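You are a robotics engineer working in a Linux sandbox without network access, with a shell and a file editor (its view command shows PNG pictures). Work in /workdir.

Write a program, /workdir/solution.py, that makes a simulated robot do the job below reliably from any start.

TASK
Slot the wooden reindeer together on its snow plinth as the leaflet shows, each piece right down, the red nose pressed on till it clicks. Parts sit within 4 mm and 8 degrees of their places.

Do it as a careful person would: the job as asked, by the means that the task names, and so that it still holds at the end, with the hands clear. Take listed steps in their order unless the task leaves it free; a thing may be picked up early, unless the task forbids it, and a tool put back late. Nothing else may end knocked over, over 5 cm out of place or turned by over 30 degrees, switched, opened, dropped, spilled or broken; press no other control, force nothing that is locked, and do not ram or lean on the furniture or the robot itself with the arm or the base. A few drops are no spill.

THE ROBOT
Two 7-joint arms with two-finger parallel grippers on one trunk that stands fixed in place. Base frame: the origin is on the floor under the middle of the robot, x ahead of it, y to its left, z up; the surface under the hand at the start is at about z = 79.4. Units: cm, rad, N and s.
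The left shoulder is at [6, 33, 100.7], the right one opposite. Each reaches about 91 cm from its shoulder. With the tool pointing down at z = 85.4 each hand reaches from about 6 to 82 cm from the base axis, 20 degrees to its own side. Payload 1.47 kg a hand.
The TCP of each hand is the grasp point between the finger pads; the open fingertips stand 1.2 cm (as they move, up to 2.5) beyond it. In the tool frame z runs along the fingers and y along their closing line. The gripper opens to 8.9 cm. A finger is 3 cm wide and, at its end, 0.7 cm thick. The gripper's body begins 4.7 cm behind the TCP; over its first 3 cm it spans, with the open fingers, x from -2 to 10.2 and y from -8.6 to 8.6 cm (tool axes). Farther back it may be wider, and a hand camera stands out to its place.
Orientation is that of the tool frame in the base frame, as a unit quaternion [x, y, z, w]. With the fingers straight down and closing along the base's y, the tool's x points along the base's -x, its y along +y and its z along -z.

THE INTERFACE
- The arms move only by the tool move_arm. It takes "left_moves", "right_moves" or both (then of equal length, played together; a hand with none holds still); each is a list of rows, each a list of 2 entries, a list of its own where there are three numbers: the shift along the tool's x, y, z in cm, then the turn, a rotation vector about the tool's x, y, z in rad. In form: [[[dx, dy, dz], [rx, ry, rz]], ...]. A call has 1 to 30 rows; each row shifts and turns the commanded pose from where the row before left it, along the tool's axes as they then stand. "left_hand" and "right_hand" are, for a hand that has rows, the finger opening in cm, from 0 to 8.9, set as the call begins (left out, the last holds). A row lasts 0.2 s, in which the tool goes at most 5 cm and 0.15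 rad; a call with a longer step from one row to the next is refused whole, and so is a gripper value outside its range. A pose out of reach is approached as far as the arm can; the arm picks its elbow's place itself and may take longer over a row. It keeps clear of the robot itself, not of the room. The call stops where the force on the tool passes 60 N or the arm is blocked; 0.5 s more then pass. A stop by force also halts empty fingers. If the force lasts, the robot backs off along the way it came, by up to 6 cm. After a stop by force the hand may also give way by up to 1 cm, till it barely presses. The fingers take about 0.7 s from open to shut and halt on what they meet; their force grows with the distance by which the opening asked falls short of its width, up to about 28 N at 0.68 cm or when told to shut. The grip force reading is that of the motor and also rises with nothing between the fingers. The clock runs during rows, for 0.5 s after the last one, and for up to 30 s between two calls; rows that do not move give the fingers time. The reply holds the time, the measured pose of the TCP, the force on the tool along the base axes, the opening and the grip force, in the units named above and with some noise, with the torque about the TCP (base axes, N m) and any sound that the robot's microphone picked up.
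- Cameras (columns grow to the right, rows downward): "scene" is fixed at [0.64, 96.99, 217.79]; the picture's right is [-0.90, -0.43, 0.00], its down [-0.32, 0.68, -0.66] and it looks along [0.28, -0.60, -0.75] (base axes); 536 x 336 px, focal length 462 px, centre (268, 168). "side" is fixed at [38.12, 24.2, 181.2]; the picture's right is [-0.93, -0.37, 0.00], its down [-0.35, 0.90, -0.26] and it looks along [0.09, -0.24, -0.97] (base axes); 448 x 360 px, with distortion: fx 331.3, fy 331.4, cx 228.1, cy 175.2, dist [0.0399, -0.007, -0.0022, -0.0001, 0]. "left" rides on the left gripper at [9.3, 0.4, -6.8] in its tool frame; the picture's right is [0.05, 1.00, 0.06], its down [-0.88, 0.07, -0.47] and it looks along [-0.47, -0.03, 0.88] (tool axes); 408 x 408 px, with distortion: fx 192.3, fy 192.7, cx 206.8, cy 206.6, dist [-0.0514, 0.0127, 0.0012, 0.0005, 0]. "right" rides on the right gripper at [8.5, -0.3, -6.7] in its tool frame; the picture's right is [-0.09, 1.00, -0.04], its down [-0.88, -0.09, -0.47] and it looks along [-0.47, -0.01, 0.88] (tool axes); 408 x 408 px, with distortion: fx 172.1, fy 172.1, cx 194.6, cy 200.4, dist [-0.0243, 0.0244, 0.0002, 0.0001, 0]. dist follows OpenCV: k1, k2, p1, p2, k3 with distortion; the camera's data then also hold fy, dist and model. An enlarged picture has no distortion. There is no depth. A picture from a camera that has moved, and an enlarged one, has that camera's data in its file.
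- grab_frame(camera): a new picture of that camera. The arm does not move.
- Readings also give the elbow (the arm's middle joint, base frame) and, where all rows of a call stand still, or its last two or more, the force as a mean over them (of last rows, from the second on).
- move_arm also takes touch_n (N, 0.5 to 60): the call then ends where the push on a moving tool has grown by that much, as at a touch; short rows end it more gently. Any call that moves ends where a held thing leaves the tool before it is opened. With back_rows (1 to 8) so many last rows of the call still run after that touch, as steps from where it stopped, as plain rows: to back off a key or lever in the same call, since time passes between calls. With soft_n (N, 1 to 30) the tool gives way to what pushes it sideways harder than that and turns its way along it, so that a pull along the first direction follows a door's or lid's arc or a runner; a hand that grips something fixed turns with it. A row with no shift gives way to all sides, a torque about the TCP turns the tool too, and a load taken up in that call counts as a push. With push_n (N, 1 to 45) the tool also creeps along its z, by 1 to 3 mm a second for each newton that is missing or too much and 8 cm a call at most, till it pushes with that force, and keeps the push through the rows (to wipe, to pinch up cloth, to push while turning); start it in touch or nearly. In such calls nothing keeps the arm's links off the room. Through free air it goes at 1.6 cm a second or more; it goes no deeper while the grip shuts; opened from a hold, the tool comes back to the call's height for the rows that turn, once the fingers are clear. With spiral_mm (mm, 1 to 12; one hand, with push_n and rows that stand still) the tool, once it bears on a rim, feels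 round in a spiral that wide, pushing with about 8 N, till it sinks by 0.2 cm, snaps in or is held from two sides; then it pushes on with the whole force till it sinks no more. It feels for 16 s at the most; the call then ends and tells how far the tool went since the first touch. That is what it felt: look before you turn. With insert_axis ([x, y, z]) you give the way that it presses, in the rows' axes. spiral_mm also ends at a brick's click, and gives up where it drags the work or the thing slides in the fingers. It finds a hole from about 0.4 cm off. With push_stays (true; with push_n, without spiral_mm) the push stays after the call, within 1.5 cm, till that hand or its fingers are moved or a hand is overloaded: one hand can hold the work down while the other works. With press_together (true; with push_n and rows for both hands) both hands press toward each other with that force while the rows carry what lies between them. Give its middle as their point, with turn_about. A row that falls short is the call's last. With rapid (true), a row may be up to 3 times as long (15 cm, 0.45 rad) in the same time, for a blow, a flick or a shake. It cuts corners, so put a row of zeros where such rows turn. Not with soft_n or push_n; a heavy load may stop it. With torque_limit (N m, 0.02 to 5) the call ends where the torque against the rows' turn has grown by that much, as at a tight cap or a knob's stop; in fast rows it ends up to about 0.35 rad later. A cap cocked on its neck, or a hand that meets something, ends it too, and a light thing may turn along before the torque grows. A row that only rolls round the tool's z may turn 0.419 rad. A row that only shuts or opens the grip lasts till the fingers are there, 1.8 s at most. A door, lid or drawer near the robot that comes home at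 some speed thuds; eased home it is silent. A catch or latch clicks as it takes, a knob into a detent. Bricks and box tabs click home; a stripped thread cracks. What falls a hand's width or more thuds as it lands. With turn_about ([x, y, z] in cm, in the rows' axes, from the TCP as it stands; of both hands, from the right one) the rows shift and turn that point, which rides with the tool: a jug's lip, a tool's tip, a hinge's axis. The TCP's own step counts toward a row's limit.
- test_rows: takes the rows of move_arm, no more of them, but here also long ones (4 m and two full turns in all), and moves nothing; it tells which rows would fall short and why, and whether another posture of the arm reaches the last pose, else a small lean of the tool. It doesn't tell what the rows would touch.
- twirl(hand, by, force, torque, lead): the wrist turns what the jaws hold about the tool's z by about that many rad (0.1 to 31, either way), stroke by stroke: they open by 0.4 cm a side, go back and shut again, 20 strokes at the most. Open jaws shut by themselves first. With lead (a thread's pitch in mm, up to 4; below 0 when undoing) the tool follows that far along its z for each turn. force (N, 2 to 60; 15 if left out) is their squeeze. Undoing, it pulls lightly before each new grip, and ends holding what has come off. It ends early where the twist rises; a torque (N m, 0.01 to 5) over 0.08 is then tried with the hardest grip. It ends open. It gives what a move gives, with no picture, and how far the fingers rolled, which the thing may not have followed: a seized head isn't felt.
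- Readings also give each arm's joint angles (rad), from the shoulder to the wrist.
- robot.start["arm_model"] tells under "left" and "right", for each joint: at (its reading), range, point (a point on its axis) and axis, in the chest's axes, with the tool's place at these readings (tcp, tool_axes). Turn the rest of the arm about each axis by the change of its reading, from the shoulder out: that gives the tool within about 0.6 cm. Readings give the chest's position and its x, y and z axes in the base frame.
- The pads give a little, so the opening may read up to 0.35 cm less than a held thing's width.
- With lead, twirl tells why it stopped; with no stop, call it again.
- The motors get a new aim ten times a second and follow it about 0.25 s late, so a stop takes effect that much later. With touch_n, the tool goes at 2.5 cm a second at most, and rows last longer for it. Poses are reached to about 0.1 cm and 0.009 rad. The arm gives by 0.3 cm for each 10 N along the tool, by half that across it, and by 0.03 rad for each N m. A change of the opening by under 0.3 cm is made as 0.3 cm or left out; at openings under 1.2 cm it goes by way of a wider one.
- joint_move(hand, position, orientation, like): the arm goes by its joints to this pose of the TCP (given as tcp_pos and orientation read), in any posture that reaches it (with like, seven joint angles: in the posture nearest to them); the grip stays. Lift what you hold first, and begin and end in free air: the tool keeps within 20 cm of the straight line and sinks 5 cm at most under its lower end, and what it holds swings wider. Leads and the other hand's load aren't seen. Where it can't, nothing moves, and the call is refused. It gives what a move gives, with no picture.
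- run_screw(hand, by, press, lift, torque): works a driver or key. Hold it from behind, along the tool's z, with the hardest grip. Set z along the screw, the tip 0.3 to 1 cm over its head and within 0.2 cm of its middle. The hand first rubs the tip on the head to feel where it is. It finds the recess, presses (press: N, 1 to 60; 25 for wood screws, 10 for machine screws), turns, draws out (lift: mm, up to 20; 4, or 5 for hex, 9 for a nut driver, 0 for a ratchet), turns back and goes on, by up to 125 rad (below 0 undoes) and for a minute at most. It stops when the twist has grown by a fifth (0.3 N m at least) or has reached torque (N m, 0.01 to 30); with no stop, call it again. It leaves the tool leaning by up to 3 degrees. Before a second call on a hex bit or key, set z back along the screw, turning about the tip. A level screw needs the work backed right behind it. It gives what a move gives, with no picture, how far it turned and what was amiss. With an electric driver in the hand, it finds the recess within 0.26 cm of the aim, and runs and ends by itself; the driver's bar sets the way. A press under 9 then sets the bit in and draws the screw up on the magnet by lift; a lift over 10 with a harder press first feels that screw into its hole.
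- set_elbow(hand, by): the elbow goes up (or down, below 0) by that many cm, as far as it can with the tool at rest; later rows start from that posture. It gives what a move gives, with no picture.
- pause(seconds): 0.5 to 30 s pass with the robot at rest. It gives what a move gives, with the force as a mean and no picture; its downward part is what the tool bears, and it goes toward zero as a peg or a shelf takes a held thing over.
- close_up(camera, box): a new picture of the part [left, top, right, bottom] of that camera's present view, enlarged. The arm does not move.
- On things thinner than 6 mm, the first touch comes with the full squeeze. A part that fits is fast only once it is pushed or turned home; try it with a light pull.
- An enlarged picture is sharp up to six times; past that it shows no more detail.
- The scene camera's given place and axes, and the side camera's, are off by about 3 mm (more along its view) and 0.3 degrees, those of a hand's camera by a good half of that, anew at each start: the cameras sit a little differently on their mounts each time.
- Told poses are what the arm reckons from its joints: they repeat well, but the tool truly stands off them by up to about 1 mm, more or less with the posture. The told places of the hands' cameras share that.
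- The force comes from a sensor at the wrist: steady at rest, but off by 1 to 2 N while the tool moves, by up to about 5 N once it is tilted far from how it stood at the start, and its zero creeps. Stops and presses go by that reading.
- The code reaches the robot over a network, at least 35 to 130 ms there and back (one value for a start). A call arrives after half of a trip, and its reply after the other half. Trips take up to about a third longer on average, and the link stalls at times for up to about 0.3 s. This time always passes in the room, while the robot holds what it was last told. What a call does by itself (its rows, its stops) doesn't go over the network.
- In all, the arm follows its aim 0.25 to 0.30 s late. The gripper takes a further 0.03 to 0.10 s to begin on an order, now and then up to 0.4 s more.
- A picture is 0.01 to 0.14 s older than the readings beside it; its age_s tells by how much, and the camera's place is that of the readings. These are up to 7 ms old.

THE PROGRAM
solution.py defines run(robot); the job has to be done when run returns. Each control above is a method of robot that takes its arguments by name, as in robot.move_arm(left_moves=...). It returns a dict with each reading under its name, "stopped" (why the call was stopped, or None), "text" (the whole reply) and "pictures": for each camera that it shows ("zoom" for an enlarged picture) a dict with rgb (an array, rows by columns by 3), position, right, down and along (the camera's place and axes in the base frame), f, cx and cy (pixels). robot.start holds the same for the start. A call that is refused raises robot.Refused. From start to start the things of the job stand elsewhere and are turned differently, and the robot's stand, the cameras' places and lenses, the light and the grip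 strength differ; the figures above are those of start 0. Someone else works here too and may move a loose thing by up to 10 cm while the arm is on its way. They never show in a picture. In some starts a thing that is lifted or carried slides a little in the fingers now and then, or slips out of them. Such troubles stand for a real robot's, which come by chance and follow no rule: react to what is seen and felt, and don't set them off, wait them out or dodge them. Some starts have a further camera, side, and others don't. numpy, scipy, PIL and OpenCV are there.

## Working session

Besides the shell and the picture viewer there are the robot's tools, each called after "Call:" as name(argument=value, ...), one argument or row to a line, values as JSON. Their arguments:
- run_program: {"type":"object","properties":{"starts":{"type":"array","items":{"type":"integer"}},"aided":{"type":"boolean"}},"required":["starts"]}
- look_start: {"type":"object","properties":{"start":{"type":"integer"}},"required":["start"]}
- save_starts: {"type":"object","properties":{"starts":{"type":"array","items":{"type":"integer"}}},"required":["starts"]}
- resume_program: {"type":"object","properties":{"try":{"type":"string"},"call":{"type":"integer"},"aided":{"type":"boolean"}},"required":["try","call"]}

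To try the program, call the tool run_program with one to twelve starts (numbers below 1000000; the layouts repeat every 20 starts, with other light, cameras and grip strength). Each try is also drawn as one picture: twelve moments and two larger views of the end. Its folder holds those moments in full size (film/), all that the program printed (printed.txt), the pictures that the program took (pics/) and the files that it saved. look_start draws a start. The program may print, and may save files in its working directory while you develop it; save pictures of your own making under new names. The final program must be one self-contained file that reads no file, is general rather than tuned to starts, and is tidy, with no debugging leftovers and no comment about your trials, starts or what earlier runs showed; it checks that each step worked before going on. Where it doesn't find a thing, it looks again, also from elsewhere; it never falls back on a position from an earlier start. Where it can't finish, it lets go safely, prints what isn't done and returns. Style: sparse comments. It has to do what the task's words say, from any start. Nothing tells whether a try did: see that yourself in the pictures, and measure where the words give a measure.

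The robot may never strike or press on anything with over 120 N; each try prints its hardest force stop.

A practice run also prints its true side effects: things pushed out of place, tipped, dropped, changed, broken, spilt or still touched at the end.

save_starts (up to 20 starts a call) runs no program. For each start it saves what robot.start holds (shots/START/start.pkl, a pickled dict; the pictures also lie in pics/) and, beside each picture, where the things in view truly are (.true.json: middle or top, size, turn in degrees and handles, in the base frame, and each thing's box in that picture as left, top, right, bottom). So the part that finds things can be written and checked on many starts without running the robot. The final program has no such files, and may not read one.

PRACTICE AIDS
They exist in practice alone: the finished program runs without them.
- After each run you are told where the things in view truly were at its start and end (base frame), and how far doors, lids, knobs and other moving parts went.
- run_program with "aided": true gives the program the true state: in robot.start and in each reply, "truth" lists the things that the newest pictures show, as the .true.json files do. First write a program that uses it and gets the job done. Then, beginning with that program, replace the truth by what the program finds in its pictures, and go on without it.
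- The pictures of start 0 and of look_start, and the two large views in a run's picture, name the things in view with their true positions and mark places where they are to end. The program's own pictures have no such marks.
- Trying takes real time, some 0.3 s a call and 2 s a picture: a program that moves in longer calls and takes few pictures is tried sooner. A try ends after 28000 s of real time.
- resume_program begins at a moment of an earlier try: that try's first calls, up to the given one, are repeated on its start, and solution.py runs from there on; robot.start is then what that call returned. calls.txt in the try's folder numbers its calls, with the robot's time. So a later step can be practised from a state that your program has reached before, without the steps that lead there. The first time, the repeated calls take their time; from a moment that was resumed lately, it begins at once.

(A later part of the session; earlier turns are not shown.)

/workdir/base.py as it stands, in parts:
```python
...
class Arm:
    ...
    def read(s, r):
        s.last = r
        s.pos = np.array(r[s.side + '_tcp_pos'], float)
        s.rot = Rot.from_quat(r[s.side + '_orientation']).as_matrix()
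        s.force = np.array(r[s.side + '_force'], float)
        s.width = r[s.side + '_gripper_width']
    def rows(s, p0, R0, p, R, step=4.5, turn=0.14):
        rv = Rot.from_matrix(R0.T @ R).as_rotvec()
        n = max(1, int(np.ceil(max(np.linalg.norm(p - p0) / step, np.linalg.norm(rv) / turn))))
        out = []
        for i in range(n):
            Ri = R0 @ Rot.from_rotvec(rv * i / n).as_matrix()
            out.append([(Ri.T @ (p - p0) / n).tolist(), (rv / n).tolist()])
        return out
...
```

View /workdir/v/a.png

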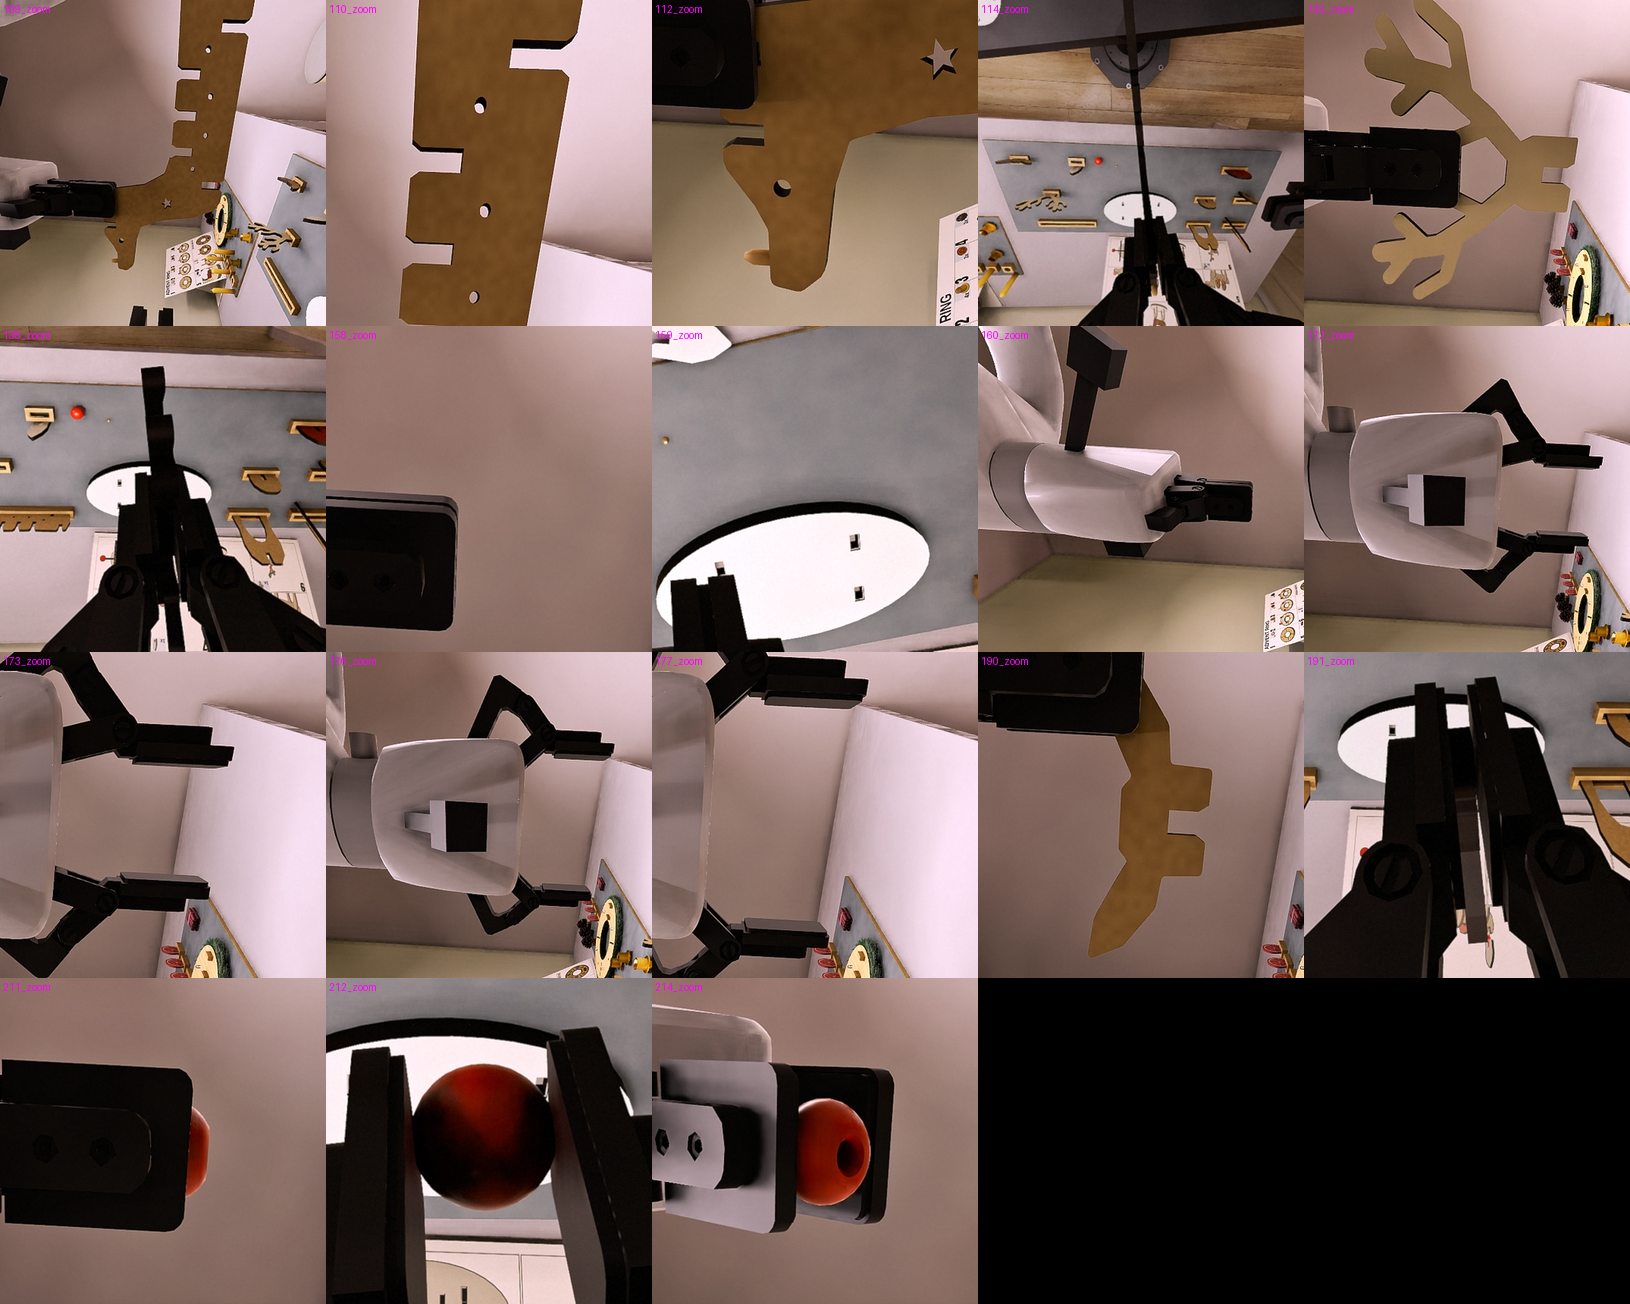

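```bash
cd /workdir; cat > util.py <<'E'
import json,glob,pickle,numpy as np
def things(s):
    th={}
    for f in sorted(glob.glob(f'shots/{s}/pics/*.true.json')):
        for t in json.load(open(f))['things']:
            th[(t['name'],tuple(t['centre']))]=t
    T={}
    for k,t in th.items(): T.setdefault(k[0],[]).append(t)
    return T
def start(s): return pickle.load(open(f'shots/{s}/start.pkl','rb'))
E
python3 - <<'E'
from util import *
np.set_printoptions(precision=3,suppress=True,linewidth=200)
A=[things(s) for s in range(20)]
sx=np.array([T['reindeer board'][0]['size'][0]/76 for T in A])
names=['pair of legs','reindeer rib','red saddle','white tail','pair of ears','pair of antlers','reindeer body','red nose','snow plinth','reindeer board']
H=np.array([[T[n][0]['size'][2] for n in names] for T in A])
sz=H[:,0]/11.8
for i in range(10):
    h=(H*sz[:,None]).sum(0)/(sz**2).sum(); sz=(H*h).sum(1)/(h**2).sum()
print(sx);print(sz);print(sz/sx)
for n,hh in zip(names,h):
    W=np.array([T[n][0]['size'][:2] for T in A])
    lo=((W-0.05)/sx[:,None]).max(0);hi=((W+0.05)/sx[:,None]).min(0)
    print(n,lo,hi,round(hh,3))
for n in names[:-1]:
    o=[]
    for T,s in zip(A,sx):
        b=T['snow plinth'][0];a=np.radians(b['yaw']);u=np.array([np.cos(a),np.sin(a)]);v=np.array([-u[1],u[0]])
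        for t in T[n]:
            d=np.array(t['centre'][:2])-b['centre'][:2]
            o.append((round(d@u/s,1),round(d@v/s,1),int((t['yaw']-b['yaw']+90)%180-90)))
    print(n,' '.join('%g,%g,%d'%x for x in sorted(o)))
for s in range(20):
    d=start(s)
    from scipy.spatial.transform import Rotation as Rot
    o=[]
    for h in('left','right'):
        c=d['pictures'][h];R=Rot.from_quat(d[h+'_orientation']).as_matrix()
        o+=[d[h+'_tcp_pos'],(R.T@(c['position']-d[h+'_tcp_pos'])).round(1),(R.T@c['along']).round(2),c['f']]
    print(s,*o,A[s]['snow plinth'][0]['foot_top_z'][0])
E
```

```text
[1.053 0.974 0.908 0.946 0.941 0.962 0.913 0.953 1.013 1.062 0.947 0.888 1.011 0.987 1.021 0.996 1.039 1.034 0.937 0.958]
[0.985 0.933 0.905 0.913 0.949 1.    0.925 0.956 1.024 1.007 0.923 0.89  0.991 1.007 0.985 0.995 1.059 1.024 0.925 1.011]
[0.935 0.958 0.996 0.966 1.009 1.039 1.013 1.003 1.011 0.948 0.974 1.002 0.981 1.02  0.964 0.999 1.019 0.99  0.987 1.056]
pair of legs [6.397 0.587] [6.406 0.602] 11.8
reindeer rib [4.787 0.587] [4.791 0.602] 5.781
red saddle [5.591 0.587] [5.597 0.602] 6.389
white tail [2.766 0.587] [2.778 0.602] 5.575
pair of ears [7.986 0.587] [8.025 0.602] 3.545
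pair of antlers [12.058  0.587] [12.061  0.602] 9.641
reindeer body [23.041  0.587] [23.038  0.602] 11.697
red nose [1.982 1.982] [2.003 2.003] 1.798
snow plinth [21.597 11.997] [21.611 12.007] 1.798
reindeer board [75.953 29.005] [76.047 29.014] 2.299
pair of legs -33.4,6,71 -33.3,5,66 -32.9,5.8,-70 -32.8,6.2,-68 -32.6,5.6,-76 -32,6.3,-76 -31,5.2,1 -30.5,5.6,-64 -30.5,5.7,-89 -30.3,5.6,-59 -30,3.5,1 -29.8,5.3,-72 -29.7,7.5,-6 -29.6,5.4,-68 -29.5,5.1,-68 -29.5,5.3,-53 -29.5,5.5,-54 -29.4,5.6,51 -29.1,5.4,88 -29,3.6,10 -21,5.4,-87 -20.9,4.9,74 -20.8,5.2,61 -20.6,6,87 -20.1,5.4,-69 -20,5.5,-60 -20,5.9,-60 -19.9,5.2,-72 -19.1,5.5,-44 -19.1,6.2,86 -19,5.4,79 -19,5.5,-56 -19,5.5,0 -19,5.5,44 -19,5.6,-79 -19,5.6,0 -19,5.6,54 -18.4,5.7,-55 -18,5.5,51 -17.9,5,-74
reindeer rib -31.7,-5.9,-8 -31.5,-6.3,5 -31.4,-5.6,-5 -31.3,-2.3,0 -31.2,-6,12 -31.1,-6.1,0 -31.1,-3.8,0 -31,-4.1,0 -31,-4,0 -31,-3.9,0 -31,-3.9,0 -31,-2.2,0 -30.9,-4.3,0 -30.9,-4.2,0 -30.9,-4.2,0 -30.9,-4,0 -30.8,-6.4,-10 -30.7,-5.9,-9 -30.6,-6.1,-17 -30.3,-6.3,12 -21.3,-6.2,6 -19.8,-6.3,8 -19.6,-6.5,0 -19.4,-6.2,-17 -19.3,-6.6,-6 -19.2,-5.9,9 -19.1,-3.9,0 -19,-4.2,0 -19,-4.1,0 -19,-4,0 -19,-4,0 -19,-4,0 -19,-4,0 -19,-4,0 -19,-3.9,0 -19,-3.9,0 -19,-3.8,0 -18.9,-4.2,0 -18.7,-5.5,-3 -17.3,-2.2,8
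red saddle -26.3,-15.5,6 -25.7,-15.4,-15 -25.1,-13.4,0 -25.1,-13.3,0 -25.1,-13.3,0 -25,-13.7,0 -25,-13.6,0 -25,-13.5,0 -25,-13.4,0 -25,-13.4,0 -25,-13.4,0 -24.9,-13.7,0 -24.9,-13.7,0 -24.9,-13.5,0 -24.9,-13.4,0 -24.7,-12,5 -24.6,-11.9,1 -24.5,-15.4,-10 -24.3,-12,-1 -24.2,-11.8,-1
white tail 14.3,-13.4,20 16.8,-14.6,0 16.9,-14.6,0 16.9,-14.6,0 16.9,-14.5,0 16.9,-14.5,0 16.9,-14.5,0 16.9,-14.5,0 16.9,-13,10 17,-14.6,0 17,-14.6,0 17,-14.5,0 17.1,-14.5,0 17.1,-14.5,0 17.1,-14.4,0 17.1,-14.4,0 17.1,-14.4,0 17.1,-14.3,0 17.5,-16.8,5 18.6,-16,7
pair of ears 28.8,-13,8 29.5,-12.9,-5 29.7,-13.1,6 29.8,-13.1,-6 29.8,-13,6 29.9,-12.9,11 30.2,-11.6,-6 30.4,-16.2,-3 30.5,-15.9,10 30.8,-12.8,-7 31,-14.5,0 31,-14.5,0 31,-14.5,0 31,-14.4,0 31.1,-14.2,0 31.2,-17,5 31.7,-17.2,0 31.8,-16.1,-1 32,-17,12 32.6,-16.6,0
pair of antlers 23.2,-3,17 23.9,-7.1,13 24.2,-3.3,1 24.2,-3.1,2 24.5,-7.4,10 24.7,-7.4,3 24.9,-5.1,-2 24.9,-5.1,0 24.9,-5.1,0 25,-5.2,0 25,-5.2,0 25,-5,-1 25,-5,0 25,-5,0 25,-4.9,0 25.1,-7,-4 25.1,-4.8,0 25.1,-4.8,0 25.8,-6.6,-3 26.5,-6.7,0
reindeer body 23.7,3.4,-3 24.2,7.7,-1 24.6,3.7,-1 25,7.3,1 25.1,2.7,-2 25.2,4.1,1 25.3,5.3,0 25.3,5.3,0 25.3,5.4,0 25.3,5.4,0 25.3,5.4,0 25.3,5.5,0 25.3,5.5,0 25.3,5.6,0 25.3,5.6,0 25.3,5.7,0 25.4,5.4,0 25.4,5.5,0 25.5,5.2,0 26.5,3.4,2
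red nose 1.4,-11.9,-29 1.6,-10.8,-90 3,-17.5,39 5.4,-13.8,85 7,-18.5,78 9,-12.7,-1 9.6,-13.7,-55 10.7,-13.6,0 11.2,-14.4,1 11.4,-17.4,81 11.5,-15,-38 11.7,-16.3,-65 12.4,-20.6,57 12.5,-18.6,-80 12.8,-19.9,82 13,-18.7,-52 13.1,-7.9,33 15.6,-8.6,-72 16.8,-10.7,63 21.2,-18.9,77
snow plinth 0,0,0 0,0,0 0,0,0 0,0,0 0,0,0 0,0,0 0,0,0 0,0,0 0,0,0 0,0,0 0,0,0 0,0,0 0,0,0 0,0,0 0,0,0 0,0,0 0,0,0 0,0,0 0,0,0 0,0,0
0 [41.53, 20.52, 105.2] [ 9.2  0.6 -6.8] [-0.47 -0.03  0.88] 192.3 [36.93, -13.01, 114.27] [ 8.5 -0.4 -6.6] [-0.47 -0.01  0.88] 172.1 80.2
1 [39.39, 24.27, 105.38] [ 8.3  0.7 -6.6] [-0.45 -0.05  0.89] 176.7 [56.27, -24.1, 98.2] [ 9.   0.1 -6.4] [-0.54 -0.02  0.84] 173.7 72.6
2 [44.2, 13.76, 102.27] [ 8.5  0.7 -6.5] [-0.57  0.07  0.82] 151.2 [52.88, -19.58, 96.59] [ 9.1 -0.1 -6.5] [-0.52  0.02  0.85] 187.4 68.9
3 [45.05, 25.47, 100.4] [ 8.9  0.5 -7. ] [-0.5   0.03  0.87] 153.1 [48.89, -21.99, 99.92] [ 9.3 -0.6 -6.6] [-0.5   0.07  0.86] 165.0 73.5
4 [41.76, 19.93, 109.96] [ 9.3  0.3 -7. ] [-0.49  0.03  0.87] 173.0 [37.58, -11.02, 110.85] [ 8.5 -0.4 -6.7] [-0.47 -0.01  0.88] 194.8 77.7
5 [36.21, 14.95, 115.54] [ 8.6  0.2 -6.7] [-0.57  0.02  0.82] 158.3 [37.21, -12.12, 113.99] [ 8.9  0.4 -6.9] [-0.58 -0.06  0.81] 172.5 82.6
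6 [41.87, 19.81, 101.09] [ 8.6  0.1 -7. ] [-0.58  0.03  0.82] 209.9 [58.04, -24.59, 99.48] [ 9.5  0.  -7. ] [-0.57  0.03  0.82] 191.6 66.1
7 [57.01, 24.02, 96.0] [ 8.7 -0.4 -7. ] [-0.53  0.03  0.84] 183.8 [51.53, -22.27, 95.51] [ 9.4 -0.2 -6.8] [-0.45 -0.01  0.89] 173.1 68.4
8 [34.66, 60.93, 113.99] [ 9.1  0.5 -7.1] [-0.56  0.03  0.83] 165.9 [37.35, -11.86, 117.17] [ 8.5 -0.6 -6.9] [-0.47 -0.04  0.88] 204.7 84.4
9 [34.68, 18.05, 112.04] [ 8.4 -0.1 -6.7] [-0.44 -0.06  0.89] 173.0 [42.93, -17.29, 107.83] [ 8.6 -0.6 -6.5] [-0.57  0.04  0.82] 198.4 79.8
10 [58.81, 24.75, 99.98] [ 8.7  0.4 -6.5] [-0.48 -0.01  0.88] 204.2 [41.46, -20.57, 105.64] [ 8.6  0.  -6.8] [-0.55  0.02  0.84] 206.4 74.0
11 [43.48, 22.68, 102.55] [ 8.8  0.  -6.7] [-0.58  0.07  0.81] 182.5 [44.31, -13.2, 106.26] [ 9.2  0.5 -6.6] [-0.57 -0.05  0.82] 187.3 75.1
12 [49.49, 7.84, 113.75] [ 8.7 -0.3 -6.6] [-0.56  0.02  0.83] 191.2 [33.89, -19.42, 114.93] [ 8.7  0.1 -6.8] [-0.51  0.04  0.86] 142.2 80.6
13 [41.15, 21.27, 103.61] [ 8.5 -0.3 -6.7] [-0.54 -0.06  0.84] 191.2 [36.51, -14.24, 107.85] [ 8.6  0.2 -6.8] [-0.53  0.04  0.85] 185.0 76.9
14 [44.73, 29.15, 111.31] [ 8.4  0.2 -6.9] [-0.46 -0.01  0.89] 166.5 [37.38, -11.54, 109.86] [ 8.7  0.3 -6.5] [-0.54 -0.02  0.84] 196.8 81.4
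15 [42.97, 24.06, 108.03] [ 8.5 -0.  -7.1] [-0.56  0.07  0.83] 191.7 [44.23, -13.53, 101.8] [ 9.1 -0.3 -7. ] [-0.48 -0.05  0.88] 191.6 76.2
16 [41.84, 19.79, 101.51] [ 8.3  0.2 -6.4] [-0.5  -0.01  0.87] 168.5 [36.93, -13.04, 109.5] [ 8.7 -0.5 -6.6] [-0.55  0.01  0.83] 193.3 77.0
17 [39.84, 29.5, 109.98] [ 8.7 -0.4 -6.9] [-0.52 -0.02  0.86] 155.7 [45.59, -8.01, 105.07] [ 8.5  0.  -6.7] [-0.47 -0.04  0.88] 187.0 79.3
18 [41.36, 20.77, 106.33] [ 9.3  0.2 -7. ] [-0.49  0.06  0.87] 156.8 [49.86, -21.79, 95.52] [ 9.2 -0.4 -7. ] [-0.52 -0.03  0.85] 186.8 71.4
19 [40.89, 21.68, 105.42] [ 8.6 -0.3 -6.9] [-0.54  0.01  0.84] 180.3 [43.63, -15.41, 101.76] [ 9.  -0.6 -6.5] [-0.51  0.02  0.86] 170.8 76.3
```

Call:
save_starts(
  starts=[20,21,22,23,24,25,26,27,28,29,30,31,32,33,34,35,36,37,38,39],
)

```text
shots/20: start.pkl, pics/000_scene.true.json, pics/000_right.true.json, pics/000_left.true.json, pics/000_side.true.json
shots/21: start.pkl, pics/000_scene.true.json, pics/000_right.true.json, pics/000_left.true.json, pics/000_side.true.json
shots/22: start.pkl, pics/000_scene.true.json, pics/000_right.true.json, pics/000_left.true.json, pics/000_side.true.json
shots/23: start.pkl, pics/000_scene.true.json, pics/000_right.true.json, pics/000_left.true.json, pics/000_side.true.json
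shots/24: start.pkl, pics/000_scene.true.json, pics/000_right.true.json, pics/000_left.true.json, pics/000_side.true.json
shots/25: start.pkl, pics/000_scene.true.json, pics/000_right.true.json, pics/000_left.true.json, pics/000_side.true.json
shots/26: start.pkl, pics/000_scene.true.json, pics/000_right.true.json, pics/000_left.true.json, pics/000_side.true.json
shots/27: start.pkl, pics/000_scene.true.json, pics/000_right.true.json, pics/000_left.true.json, pics/000_side.true.json
shots/28: start.pkl, pics/000_scene.true.json, pics/000_right.true.json, pics/000_left.true.json, pics/000_side.true.json
shots/29: start.pkl, pics/000_scene.true.json, pics/000_right.true.json, pics/000_left.true.json, pics/000_side.true.json
shots/30: start.pkl, pics/000_scene.true.json, pics/000_right.true.json, pics/000_left.true.json, pics/000_side.true.json
shots/31: start.pkl, pics/000_scene.true.json, pics/000_right.true.json, pics/000_left.true.json, pics/000_side.true.json
shots/32: start.pkl, pics/000_scene.true.json, pics/000_right.true.json, pics/000_left.true.json, pics/000_side.true.json
shots/33: start.pkl, pics/000_scene.true.json, pics/000_right.true.json, pics/000_left.true.json, pics/000_side.true.json
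shots/34: start.pkl, pics/000_scene.true.json, pics/000_right.true.json, pics/000_left.true.json, pics/000_side.true.json
shots/35: start.pkl, pics/000_scene.true.json, pics/000_right.true.json, pics/000_left.true.json, pics/000_side.true.json
shots/36: start.pkl, pics/000_scene.true.json, pics/000_right.true.json, pics/000_left.true.json, pics/000_side.true.json
shots/37: start.pkl, pics/000_scene.true.json, pics/000_right.true.json, pics/000_left.true.json, pics/000_side.true.json
shots/38: start.pkl, pics/000_scene.true.json, pics/000_right.true.json, pics/000_left.true.json, pics/000_side.true.json
shots/39: start.pkl, pics/000_scene.true.json, pics/000_right.true.json, pics/000_left.true.json, pics/000_side.true.json
```

```bash
cd /workdir; python3 - <<'E'
from util import *
for s in range(20,40):
    for k in (s-20,s):
        T=things(k);d=start(k)
        print(k,T['snow plinth'][0]['centre'],T['snow plinth'][0]['size'][0],T['snow plinth'][0]['yaw'],[(t['centre'][:2],t['yaw']) for t in T['pair of legs']][:1],T['red nose'][0]['centre'],[(n,t['tilt']) for n in T for t in T[n] if t['tilt']],len(d['pictures']),d['pictures']['left']['rgb'].shape[0])
E
```

```text
0 [60.3, -3.1, 81.1] 22.7 -98.0 [([70.1, 26.9], 29.0)] [43.0, -12.9, 81.1] [] 4 408
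20 [60.2, -3.1, 81.1] 22.7 -98.0 [([70.1, 26.9], 29.0)] [43.0, -13.0, 81.1] [] 4 408
1 [55.6, -2.2, 73.5] 21.0 -104.0 [([68.8, 27.5], 6.0)] [41.3, -4.1, 73.5] [] 4 408
21 [55.6, -2.2, 73.5] 21.0 -104.0 [([68.8, 27.5], 6.0)] [41.3, -4.1, 73.5] [] 4 408
2 [58.8, -5.5, 69.7] 19.6 -105.0 [([72.4, 18.8], 69.0)] [40.9, -7.3, 69.7] [] 4 408
22 [58.8, -5.5, 69.7] 19.6 -105.0 [([72.4, 18.8], 69.0)] [40.9, -7.3, 69.7] [] 4 408
3 [57.6, -3.3, 74.3] 20.4 -97.0 [([64.3, 23.5], 93.0)] [36.8, -12.6, 73.5] [] 4 408
23 [57.6, -3.3, 74.3] 20.4 -97.0 [([64.3, 23.5], 93.0)] [36.8, -12.6, 73.5] [] 4 408
4 [49.1, 1.5, 78.6] 20.3 -95.0 [([56.8, 28.6], 136.0)] [37.7, -13.4, 78.6] [] 4 408
24 [49.1, 1.5, 78.6] 20.3 -95.0 [([56.8, 28.6], 136.0)] [37.7, -13.4, 78.6] [] 4 408
5 [44.9, -3.7, 83.5] 20.8 -99.0 [([54.5, 25.0], -98.0)] [25.3, -12.8, 83.5] [] 4 408
25 [44.9, -3.7, 83.5] 20.8 -99.0 [([54.5, 25.0], -98.0)] [25.3, -12.8, 83.5] [] 4 408
6 [52.0, -1.5, 66.9] 19.7 -125.0 [([71.6, 18.0], -17.0)] [31.2, -1.4, 66.9] [] 4 408
26 [52.0, -1.5, 66.9] 19.7 -125.0 [([71.6, 18.0], -17.0)] [31.2, -1.4, 66.9] [] 4 408
7 [52.1, -2.4, 69.2] 20.6 -100.0 [([62.1, 24.4], -154.0)] [34.9, -10.7, 69.2] [] 4 408
27 [52.1, -2.4, 69.2] 20.6 -100.0 [([62.1, 24.4], -154.0)] [34.9, -10.7, 69.2] [] 4 408
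8 [60.7, -4.0, 85.3] 21.9 -90.0 [([67.0, 29.2], -158.0)] [43.0, -7.0, 85.3] [] 4 408
28 [60.7, -4.0, 85.3] 21.9 -90.0 [([67.0, 29.2], -158.0)] [43.0, -7.0, 85.3] [] 4 408
9 [65.3, 0.7, 80.7] 22.9 -76.0 [([61.2, 32.5], 105.0)] [53.3, -14.5, 80.7] [] 4 408
29 [65.3, 0.7, 80.7] 22.9 -76.0 [([61.2, 32.5], 105.0)] [53.3, -14.5, 80.7] [] 4 408
10 [50.4, -8.9, 74.8] 20.5 -90.0 [([55.7, 19.8], 31.0)] [37.5, -19.0, 74.8] [] 4 408
30 [50.4, -8.9, 74.8] 20.5 -90.0 [([55.7, 19.8], 31.0)] [37.5, -19.0, 74.8] [] 4 408
11 [48.9, -3.5, 75.9] 19.2 -83.0 [([49.7, 26.4], 163.0)] [34.8, -15.4, 75.9] [] 4 408
31 [48.9, -3.5, 75.9] 19.2 -83.0 [([49.7, 26.4], 163.0)] [34.8, -15.4, 75.9] [] 4 408
12 [48.5, -15.5, 81.5] 21.8 -99.0 [([58.2, 13.1], -167.0)] [26.3, -33.7, 81.5] [] 4 408
32 [48.5, -15.5, 81.5] 21.8 -99.0 [([58.2, 13.1], -167.0)] [26.3, -33.7, 81.5] [] 4 408
13 [58.9, -1.1, 77.9] 21.3 -84.0 [([61.2, 28.0], -176.0)] [48.5, -3.8, 77.9] [] 4 408
33 [58.9, -1.1, 77.9] 21.3 -84.0 [([61.2, 28.0], -176.0)] [48.5, -3.8, 77.9] [] 4 408
14 [63.2, -0.4, 82.3] 22.1 -97.0 [([72.4, 28.9], 15.0)] [41.4, -10.9, 81.4] [('red nose', 122)] 4 408
34 [63.2, -0.4, 82.3] 22.1 -97.0 [([72.4, 28.9], 15.0)] [38.7, -11.0, 81.4] [('red nose', 180)] 4 408
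15 [57.3, -3.1, 77.1] 21.5 -91.0 [([64.1, 28.7], -167.0)] [48.5, -18.5, 77.1] [] 4 408
35 [57.3, -3.1, 77.1] 21.5 -91.0 [([64.1, 28.7], -167.0)] [48.5, -18.4, 77.1] [] 4 408
16 [56.0, -5.5, 78.0] 22.5 -102.0 [([68.4, 24.3], -11.0)] [43.6, -4.3, 78.0] [] 4 408
36 [56.0, -5.5, 78.0] 22.5 -102.0 [([68.4, 24.3], -11.0)] [43.6, -4.3, 78.0] [] 4 408
17 [66.8, 3.3, 80.2] 22.3 -104.0 [([80.0, 32.5], 12.0)] [50.6, -2.9, 80.2] [] 4 408
37 [66.8, 3.2, 80.2] 22.3 -104.0 [([80.1, 32.5], 12.0)] [50.6, -2.9, 80.2] [] 4 408
18 [56.7, -5.8, 72.2] 20.2 -103.0 [([68.7, 22.8], 1.0)] [43.2, -11.3, 72.2] [] 4 408
38 [56.7, -5.8, 72.2] 20.2 -103.0 [([68.7, 22.8], 1.0)] [43.2, -11.3, 72.2] [] 4 408
19 [61.4, 2.0, 77.2] 20.7 -80.0 [([61.5, 34.5], -9.0)] [56.1, -11.7, 77.2] [] 4 408
39 [61.4, 2.0, 77.2] 20.7 -80.0 [([61.5, 34.5], -9.0)] [56.1, -11.7, 77.2] [] 4 408
```

```bash
cd /workdir; mkdir -p src; cat > src/a_head.py <<'E'
"""Slots the wooden reindeer together on its plinth, in the leaflet's order."""
import cv2
import numpy as np
from scipy.ndimage import gaussian_filter1d
from scipy.spatial.transform import Rotation

UP = np.array([0.0, 0.0, 1.0])
STILL = [[0.0, 0.0, 0.0], [0.0, 0.0, 0.0]]


class Trouble(Exception):
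    """A step could not be done."""


# ---------------------------------------------------------------- poses

def unit(v):
    v = np.asarray(v, float)
    return v / np.maximum(np.linalg.norm(v, axis=-1, keepdims=True), 1e-12)


def rot(vector):
    return cv2.Rodrigues(np.asarray(vector, float))[0]


def rotvec(R):
    return Rotation.from_matrix(R[:3, :3]).as_rotvec()


def pose(p=(0, 0, 0), R=None):
    T = np.eye(4)
    T[:3, 3] = p
    if R is not None:
        T[:3, :3] = R
    return T


def inverse(T):
    return pose(-T[:3, :3].T @ T[:3, 3], T[:3, :3].T)


def apply(T, points):
    return np.asarray(points, float) @ T[:3, :3].T + T[:3, 3]


def shifted(T, by):
    return pose(T[:3, 3] + by, T[:3, :3])


def apart(A, B):
    return np.linalg.norm(A[:3, 3] - B[:3, 3]), np.linalg.norm(rotvec(inverse(A) @ B))


def pointing(z, x_hint):
    z = unit(z)
    x = unit(x_hint - z * (x_hint @ z))
    return np.column_stack([x, np.cross(z, x), z])


def heading(angle):
    return np.array([np.cos(angle), np.sin(angle), 0.0])


E
cat > src/b_arm.py <<'E'
# ---------------------------------------------------------------- arms

class Chain:
    """Kinematics of one arm, used to choose postures."""

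    def __init__(self, start, side):
        model = start['arm_model'][side]
        self.chest = pose(start['chest position'], np.array(start['chest axes']).T)
        self.at, self.range = np.array(model['at']), np.array(model['range'])
        self.points, self.axes = np.array(model['point']), unit(model['axis'])
        axes = np.array(model['tool_axes'])
        self.tool = pose(model['tcp'], pointing(axes[2], axes[0]))
        self.out = 1 if side == 'left' else -1
        self.shoulder = apply(self.chest, self.points[0])

    def forward(self, q):
        T, points, axes = self.chest, [], []
        for point, axis, angle in zip(self.points, self.axes, q - self.at):
            points.append(apply(T, point))
            axes.append(T[:3, :3] @ axis)
            R = rot(axis * angle)
            T = T @ pose(point - R @ point, R)
        return T @ self.tool, np.array(points), np.array(axes)

    def solve(self, goal, q, swing):
        """Joint angles near q that reach goal with the elbow swung outward by about `swing`."""
        for _ in range(40):
            T, points, axes = self.forward(q)
            error = np.r_[(goal[:3, 3] - T[:3, 3]) / 30, rotvec(goal @ inverse(T)),
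                          0.3 * (-self.out * np.sin(swing) - axes[3, 2])]
            if np.abs(error).max() < 5e-4:
                return q
            J = np.zeros((7, 7))
            J[:3], J[3:6] = np.cross(axes, T[:3, 3] - points).T / 30, axes.T
            J[6, :3] = 0.3 * np.cross(axes[:3], axes[3])[:, 2]
            step = J.T @ np.linalg.solve(J @ J.T + 2e-4 * np.eye(7), error)
            q = q + step * min(1.0, 0.4 / np.abs(step).max())
        return None

    def posture(self, goal):
        """The most comfortable posture for goal and its cost, or (None, inf)."""
        wrist = goal[:3, 3] - 25 * goal[:3, 2] - self.shoulder
        inward = -self.out * np.arctan2(wrist[1], wrist[0])
        best = (None, np.inf)
        for swing in (0.25, 0.5, 0.8):
            q = np.array([inward + 0.5, -0.1, -0.5, 1.8, 0.0, 1.5, 0.0])
            turn = rotvec(inverse(self.forward(q)[0]) @ goal)[2]
            q[6] = (-self.out * turn + 4.0) % (2 * np.pi) - 4.0
            q = self.solve(goal, q, swing)
            if q is None:
                continue
            margin = np.minimum(q - self.range[:, 0], self.range[:, 1] - q)
            margin[3] = min(margin[3], q[3] - 0.55)
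            if margin.min() < 0.06:
                continue
            cost = 0.3 * swing + 4 * (np.clip(0.5 - margin, 0, None) ** 2).sum()
            if cost < best[1]:
                best = (q, cost)
            if cost < 0.3 * swing + 0.05:
                break
        return best


E
cat > tk.py <<'E'
exec(open('src/a_head.py').read()+open('src/b_arm.py').read())
from util import *
import time
np.set_printoptions(precision=2,suppress=True,linewidth=200)
d=start(0)
C={s:Chain(d,s) for s in('left','right')}
c=C['right']
print(c.forward(np.array([0.916, 0.033, -0.407, 1.958, -0.339, 0.744, -2.426]))[0])
print(c.forward(np.array([1.538, -1.614, -1.319, 2.588, -0.059, 0.597, -2.84]))[0])
for q4 in np.arange(0,1,0.1):
    q=c.at.copy();q[3]=q4;T,p,a=c.forward(q);print(round(q4,1),np.linalg.norm(p[4]-p[0]).round(2),end='; ')
print()
for side in C:
  o=C[side].out
  for p in ([30,o*30,85],[45,0,100],[55,0,90],[67,-o*3,95],[70,o*30,90],[50,-o*15,95]):
    for yaw in (np.pi,np.pi+o*np.pi/2):
        t=time.time();q,cost=C[side].posture(pose(p,pointing(-UP,heading(yaw))));print(side,p,round(yaw,2),q,round(cost,2),round(time.time()-t,3))
E
python3 tk.py
```

```text
[[ -0.88   0.     0.48  58.09]
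 [ -0.     1.    -0.    -8.09]
 [ -0.48  -0.    -0.88 104.04]
 [  0.     0.     0.     1.  ]]
[[ -1.    -0.    -0.    41.98]
 [ -0.    -0.     1.   -13.82]
 [ -0.     1.     0.   110.24]
 [  0.     0.     0.     1.  ]]
0.0 63.6; 0.1 64.16; 0.2 64.56; 0.3 64.81; 0.4 64.89; 0.5 64.81; 0.6 64.56; 0.7 64.16; 0.8 63.6; 0.9 62.88; 
left [30, 30, 85] 3.14 [ 0.75 -0.82 -0.72  2.94 -0.62  0.98 -2.55] 0.47 0.006
left [30, 30, 85] 4.71 [ 0.46 -0.7  -0.39  2.96 -0.33  0.87 -1.2 ] 0.45 0.005
left [45, 0, 100] 3.14 [ 2.64 -0.5  -1.68  1.78 -0.52  1.34 -2.07] 0.18 0.004
left [45, 0, 100] 4.71 [ 2.64 -0.5  -1.68  1.78 -0.52  1.34 -0.5 ] 0.18 0.004
left [55, 0, 90] 3.14 [ 2.88 -0.87 -1.92  1.56 -0.84  1.32 -2.07] 0.67 0.007
left [55, 0, 90] 4.71 [ 2.88 -0.87 -1.92  1.56 -0.84  1.32 -0.5 ] 0.67 0.007
left [67, -3, 95] 3.14 None inf 0.03
left [67, -3, 95] 4.71 None inf 0.029
left [70, 30, 90] 3.14 [ 2.55 -0.94 -2.05  1.27 -0.82  1.38 -2.69] 0.32 0.008
left [70, 30, 90] 4.71 [ 2.7  -0.78 -2.39  1.3  -0.53  1.26 -1.25] 0.24 0.008
left [50, -15, 95] 3.14 [ 0.59  0.71  0.39  1.13 -0.26  1.35 -2.19] 0.08 0.004
left [50, -15, 95] 4.71 [ 0.59  0.71  0.39  1.13 -0.26  1.35 -0.62] 0.08 0.004
right [30, -30, 85] 3.14 [ 0.75 -0.82 -0.72  2.94 -0.62  0.98 -2.55] 0.47 0.005
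right [30, -30, 85] 1.57 [ 0.46 -0.7  -0.39  2.96 -0.33  0.87 -1.2 ] 0.45 0.005
right [45, 0, 100] 3.14 [ 2.64 -0.5  -1.68  1.78 -0.52  1.34 -2.07] 0.18 0.004
right [45, 0, 100] 1.57 [ 2.64 -0.5  -1.68  1.78 -0.52  1.34 -0.5 ] 0.18 0.004
right [55, 0, 90] 3.14 [ 2.88 -0.87 -1.92  1.56 -0.84  1.32 -2.07] 0.67 0.008
right [55, 0, 90] 1.57 [ 2.88 -0.87 -1.92  1.56 -0.84  1.32 -0.5 ] 0.67 0.007
right [67, 3, 95] 3.14 None inf 0.03
right [67, 3, 95] 1.57 None inf 0.031
right [70, -30, 90] 3.14 [ 2.55 -0.94 -2.05  1.27 -0.82  1.38 -2.69] 0.32 0.008
right [70, -30, 90] 1.57 [ 2.7  -0.78 -2.39  1.3  -0.53  1.26 -1.25] 0.24 0.008
right [50, 15, 95] 3.14 [ 0.59  0.71  0.39  1.13 -0.26  1.35 -2.19] 0.08 0.004
right [50, 15, 95] 1.57 [ 0.59  0.71  0.39  1.13 -0.26  1.35 -0.62] 0.08 0.004
```

```bash
cd /workdir; cat > rect.py <<'E'
exec(open('src/a_head.py').read())
import pickle
def proj(c,P):
    d=P-c['position'];z=d@c['along']
    return np.stack([c['cx']+c['f']*(d@c['right'])/z,c['cy']+c['f']*(d@c['down'])/z],-1)
def rect(c,O,a,b,xr,yr,ppc=40,gamma=1.0,grid=1.0,polys=()):
    xs=np.arange(xr[0],xr[1],1/ppc);ys=np.arange(yr[1],yr[0],-1/ppc)
    P=np.array(O)+xs[None,:,None]*np.array(a)+ys[:,None,None]*np.array(b)
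    uv=proj(c,P).astype(np.float32)-0.5
    im=cv2.remap(c['rgb'],uv[...,0],uv[...,1],cv2.INTER_CUBIC)
    im=(255*(im/255.)**gamma).astype(np.uint8)
    ov=im.copy()
    if grid:
      for x in np.arange(np.ceil(xr[0]/grid)*grid,xr[1],grid):
        X=int(round((x-xr[0])*ppc));cv2.line(ov,(X,0),(X,im.shape[0]),(0,255,255),1);cv2.putText(im,'%g'%x,(X+1,10),0,0.35,(0,0,255));cv2.putText(ov,'%g'%x,(X+1,10),0,0.35,(0,0,255))
      for y in np.arange(np.ceil(yr[0]/grid)*grid,yr[1],grid):
        Y=int(round((yr[1]-y)*ppc));cv2.line(ov,(0,Y),(im.shape[1],Y),(0,255,255),1);cv2.putText(im,'%g'%y,(1,Y-1),0,0.35,(0,0,255));cv2.putText(ov,'%g'%y,(1,Y-1),0,0.35,(0,0,255))
    im=cv2.addWeighted(im,0.7,ov,0.3,0)
    for p in polys:
        p=np.array(p);q=np.c_[(p[:,0]-xr[0])*ppc,(yr[1]-p[:,1])*ppc]
        cv2.polylines(im,[np.round(q*16).astype(np.int32)],True,(0,255,0),1,cv2.LINE_AA,4)
    return im
def save(name,ims,cols=None):
    cols=cols or len(ims);rows=[]
    for k in range(0,len(ims),cols):
        r=ims[k:k+cols];H=max(i.shape[0] for i in r)
        rows.append(np.hstack([np.pad(i,((0,H-i.shape[0]),(0,3),(0,0))) for i in r]))
    W=max(r.shape[1] for r in rows)
    cv2.imwrite(name,np.vstack([np.pad(r,((0,3),(0,W-r.shape[1]),(0,0))) for r in rows])[...,::-1])
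E
python3 - <<'E'
from rect import *
L=pickle.load(open('runs/004_start0/log.pkl','rb'))
z0=80.2
a=rect(L[25],[34,-2,z0+30+4.2],[-1,0,0],[0,0,1],(-9,13),(-4,20),26,0.6)
b=rect(L[26],[34,-6,z0+25],[1,0,0],[0,0,1],(-9,9),(-4,20),26,0.6)
c=rect(L[27],[34,-6,z0+25],[1,0,0],[0,0,1],(-1,8),(-3,7),60,0.5)
save('v/a.png',[a,b,c])
E
```

```text
(no output)
```

View /workdir/v/a.png

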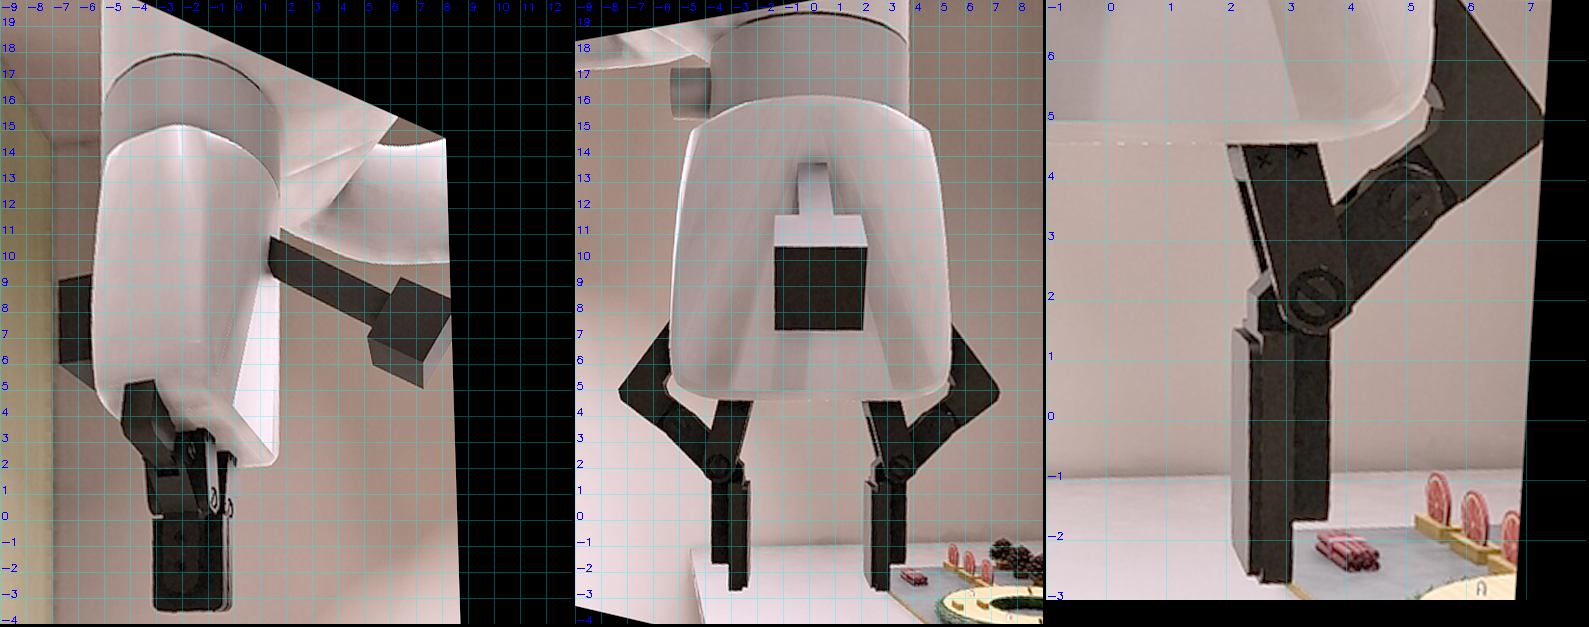

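```bash
cd /workdir; python3 - <<'E'
from rect import *
np.set_printoptions(precision=3,suppress=True,linewidth=200)
for r in ('003','004'):
  seen=set()
  for z in pickle.load(open(f'runs/{r}_start0/log.pkl','rb')):
    k=tuple(z['tp'])
    if k in seen: continue
    seen.add(k)
    print(z['side'],z['tR'].T@(z['position']-z['tp']),z['tR'].T@z['along'],z['tR'].T@z['right'])
E
```

```text
left [ 9.199  0.511 -6.795] [-0.473 -0.028  0.881] [0.044 0.997 0.055]
left [ 9.179  0.571 -6.84 ] [-0.474 -0.028  0.88 ] [0.046 0.997 0.056]
left [ 9.177  0.569 -6.807] [-0.473 -0.029  0.881] [0.044 0.997 0.057]
left [ 9.159  0.58  -6.849] [-0.473 -0.029  0.881] [0.045 0.997 0.057]
left [ 9.178  0.57  -6.823] [-0.473 -0.029  0.881] [0.045 0.997 0.057]
right [ 8.535 -0.376 -6.629] [-0.474 -0.009  0.88 ] [-0.088  0.995 -0.037]
right [ 8.506 -0.325 -6.615] [-0.473 -0.009  0.881] [-0.087  0.996 -0.037]
right [ 8.501 -0.356 -6.616] [-0.472 -0.008  0.881] [-0.087  0.995 -0.038]
right [ 8.493 -0.357 -6.623] [-0.473 -0.009  0.881] [-0.088  0.995 -0.037]
right [ 8.522 -0.341 -6.609] [-0.474 -0.008  0.88 ] [-0.088  0.995 -0.039]
right [ 8.501 -0.371 -6.613] [-0.474 -0.007  0.881] [-0.086  0.996 -0.038]
right [ 8.529 -0.34  -6.636] [-0.474 -0.008  0.881] [-0.086  0.996 -0.037]
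right [ 8.461 -0.36  -6.664] [-0.472 -0.008  0.882] [-0.087  0.996 -0.038]
left [ 9.162  0.601 -6.829] [-0.472 -0.028  0.881] [0.044 0.998 0.056]
right [ 8.508 -0.372 -6.634] [-0.472 -0.007  0.882] [-0.087  0.996 -0.038]
left [ 9.174  0.574 -6.821] [-0.473 -0.029  0.88 ] [0.044 0.997 0.057]
right [ 8.508 -0.362 -6.625] [-0.472 -0.008  0.882] [-0.086  0.996 -0.037]
left [ 9.153  0.607 -6.854] [-0.471 -0.029  0.881] [0.045 0.997 0.057]
right [ 8.498 -0.341 -6.653] [-0.474 -0.009  0.881] [-0.088  0.996 -0.037]
left [ 9.18   0.566 -6.825] [-0.472 -0.028  0.881] [0.045 0.997 0.056]
right [ 8.522 -0.361 -6.604] [-0.473 -0.009  0.881] [-0.087  0.996 -0.036]
left [ 9.183  0.55  -6.821] [-0.473 -0.028  0.881] [0.047 0.997 0.057]
right [ 8.503 -0.35  -6.603] [-0.474 -0.009  0.881] [-0.088  0.996 -0.038]
left [ 9.188  0.556 -6.844] [-0.473 -0.027  0.881] [0.045 0.997 0.055]
right [ 8.482 -0.376 -6.647] [-0.472 -0.008  0.882] [-0.088  0.995 -0.038]
left [ 9.19   0.542 -6.822] [-0.473 -0.029  0.88 ] [0.046 0.997 0.057]
left [ 9.178  0.592 -6.805] [-0.474 -0.028  0.88 ] [0.045 0.997 0.056]
right [ 8.498 -0.368 -6.641] [-0.473 -0.008  0.881] [-0.087  0.996 -0.038]
left [ 9.189  0.544 -6.819] [-0.473 -0.027  0.881] [0.044 0.998 0.054]
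right [ 8.489 -0.349 -6.617] [-0.473 -0.009  0.881] [-0.089  0.995 -0.037]
```

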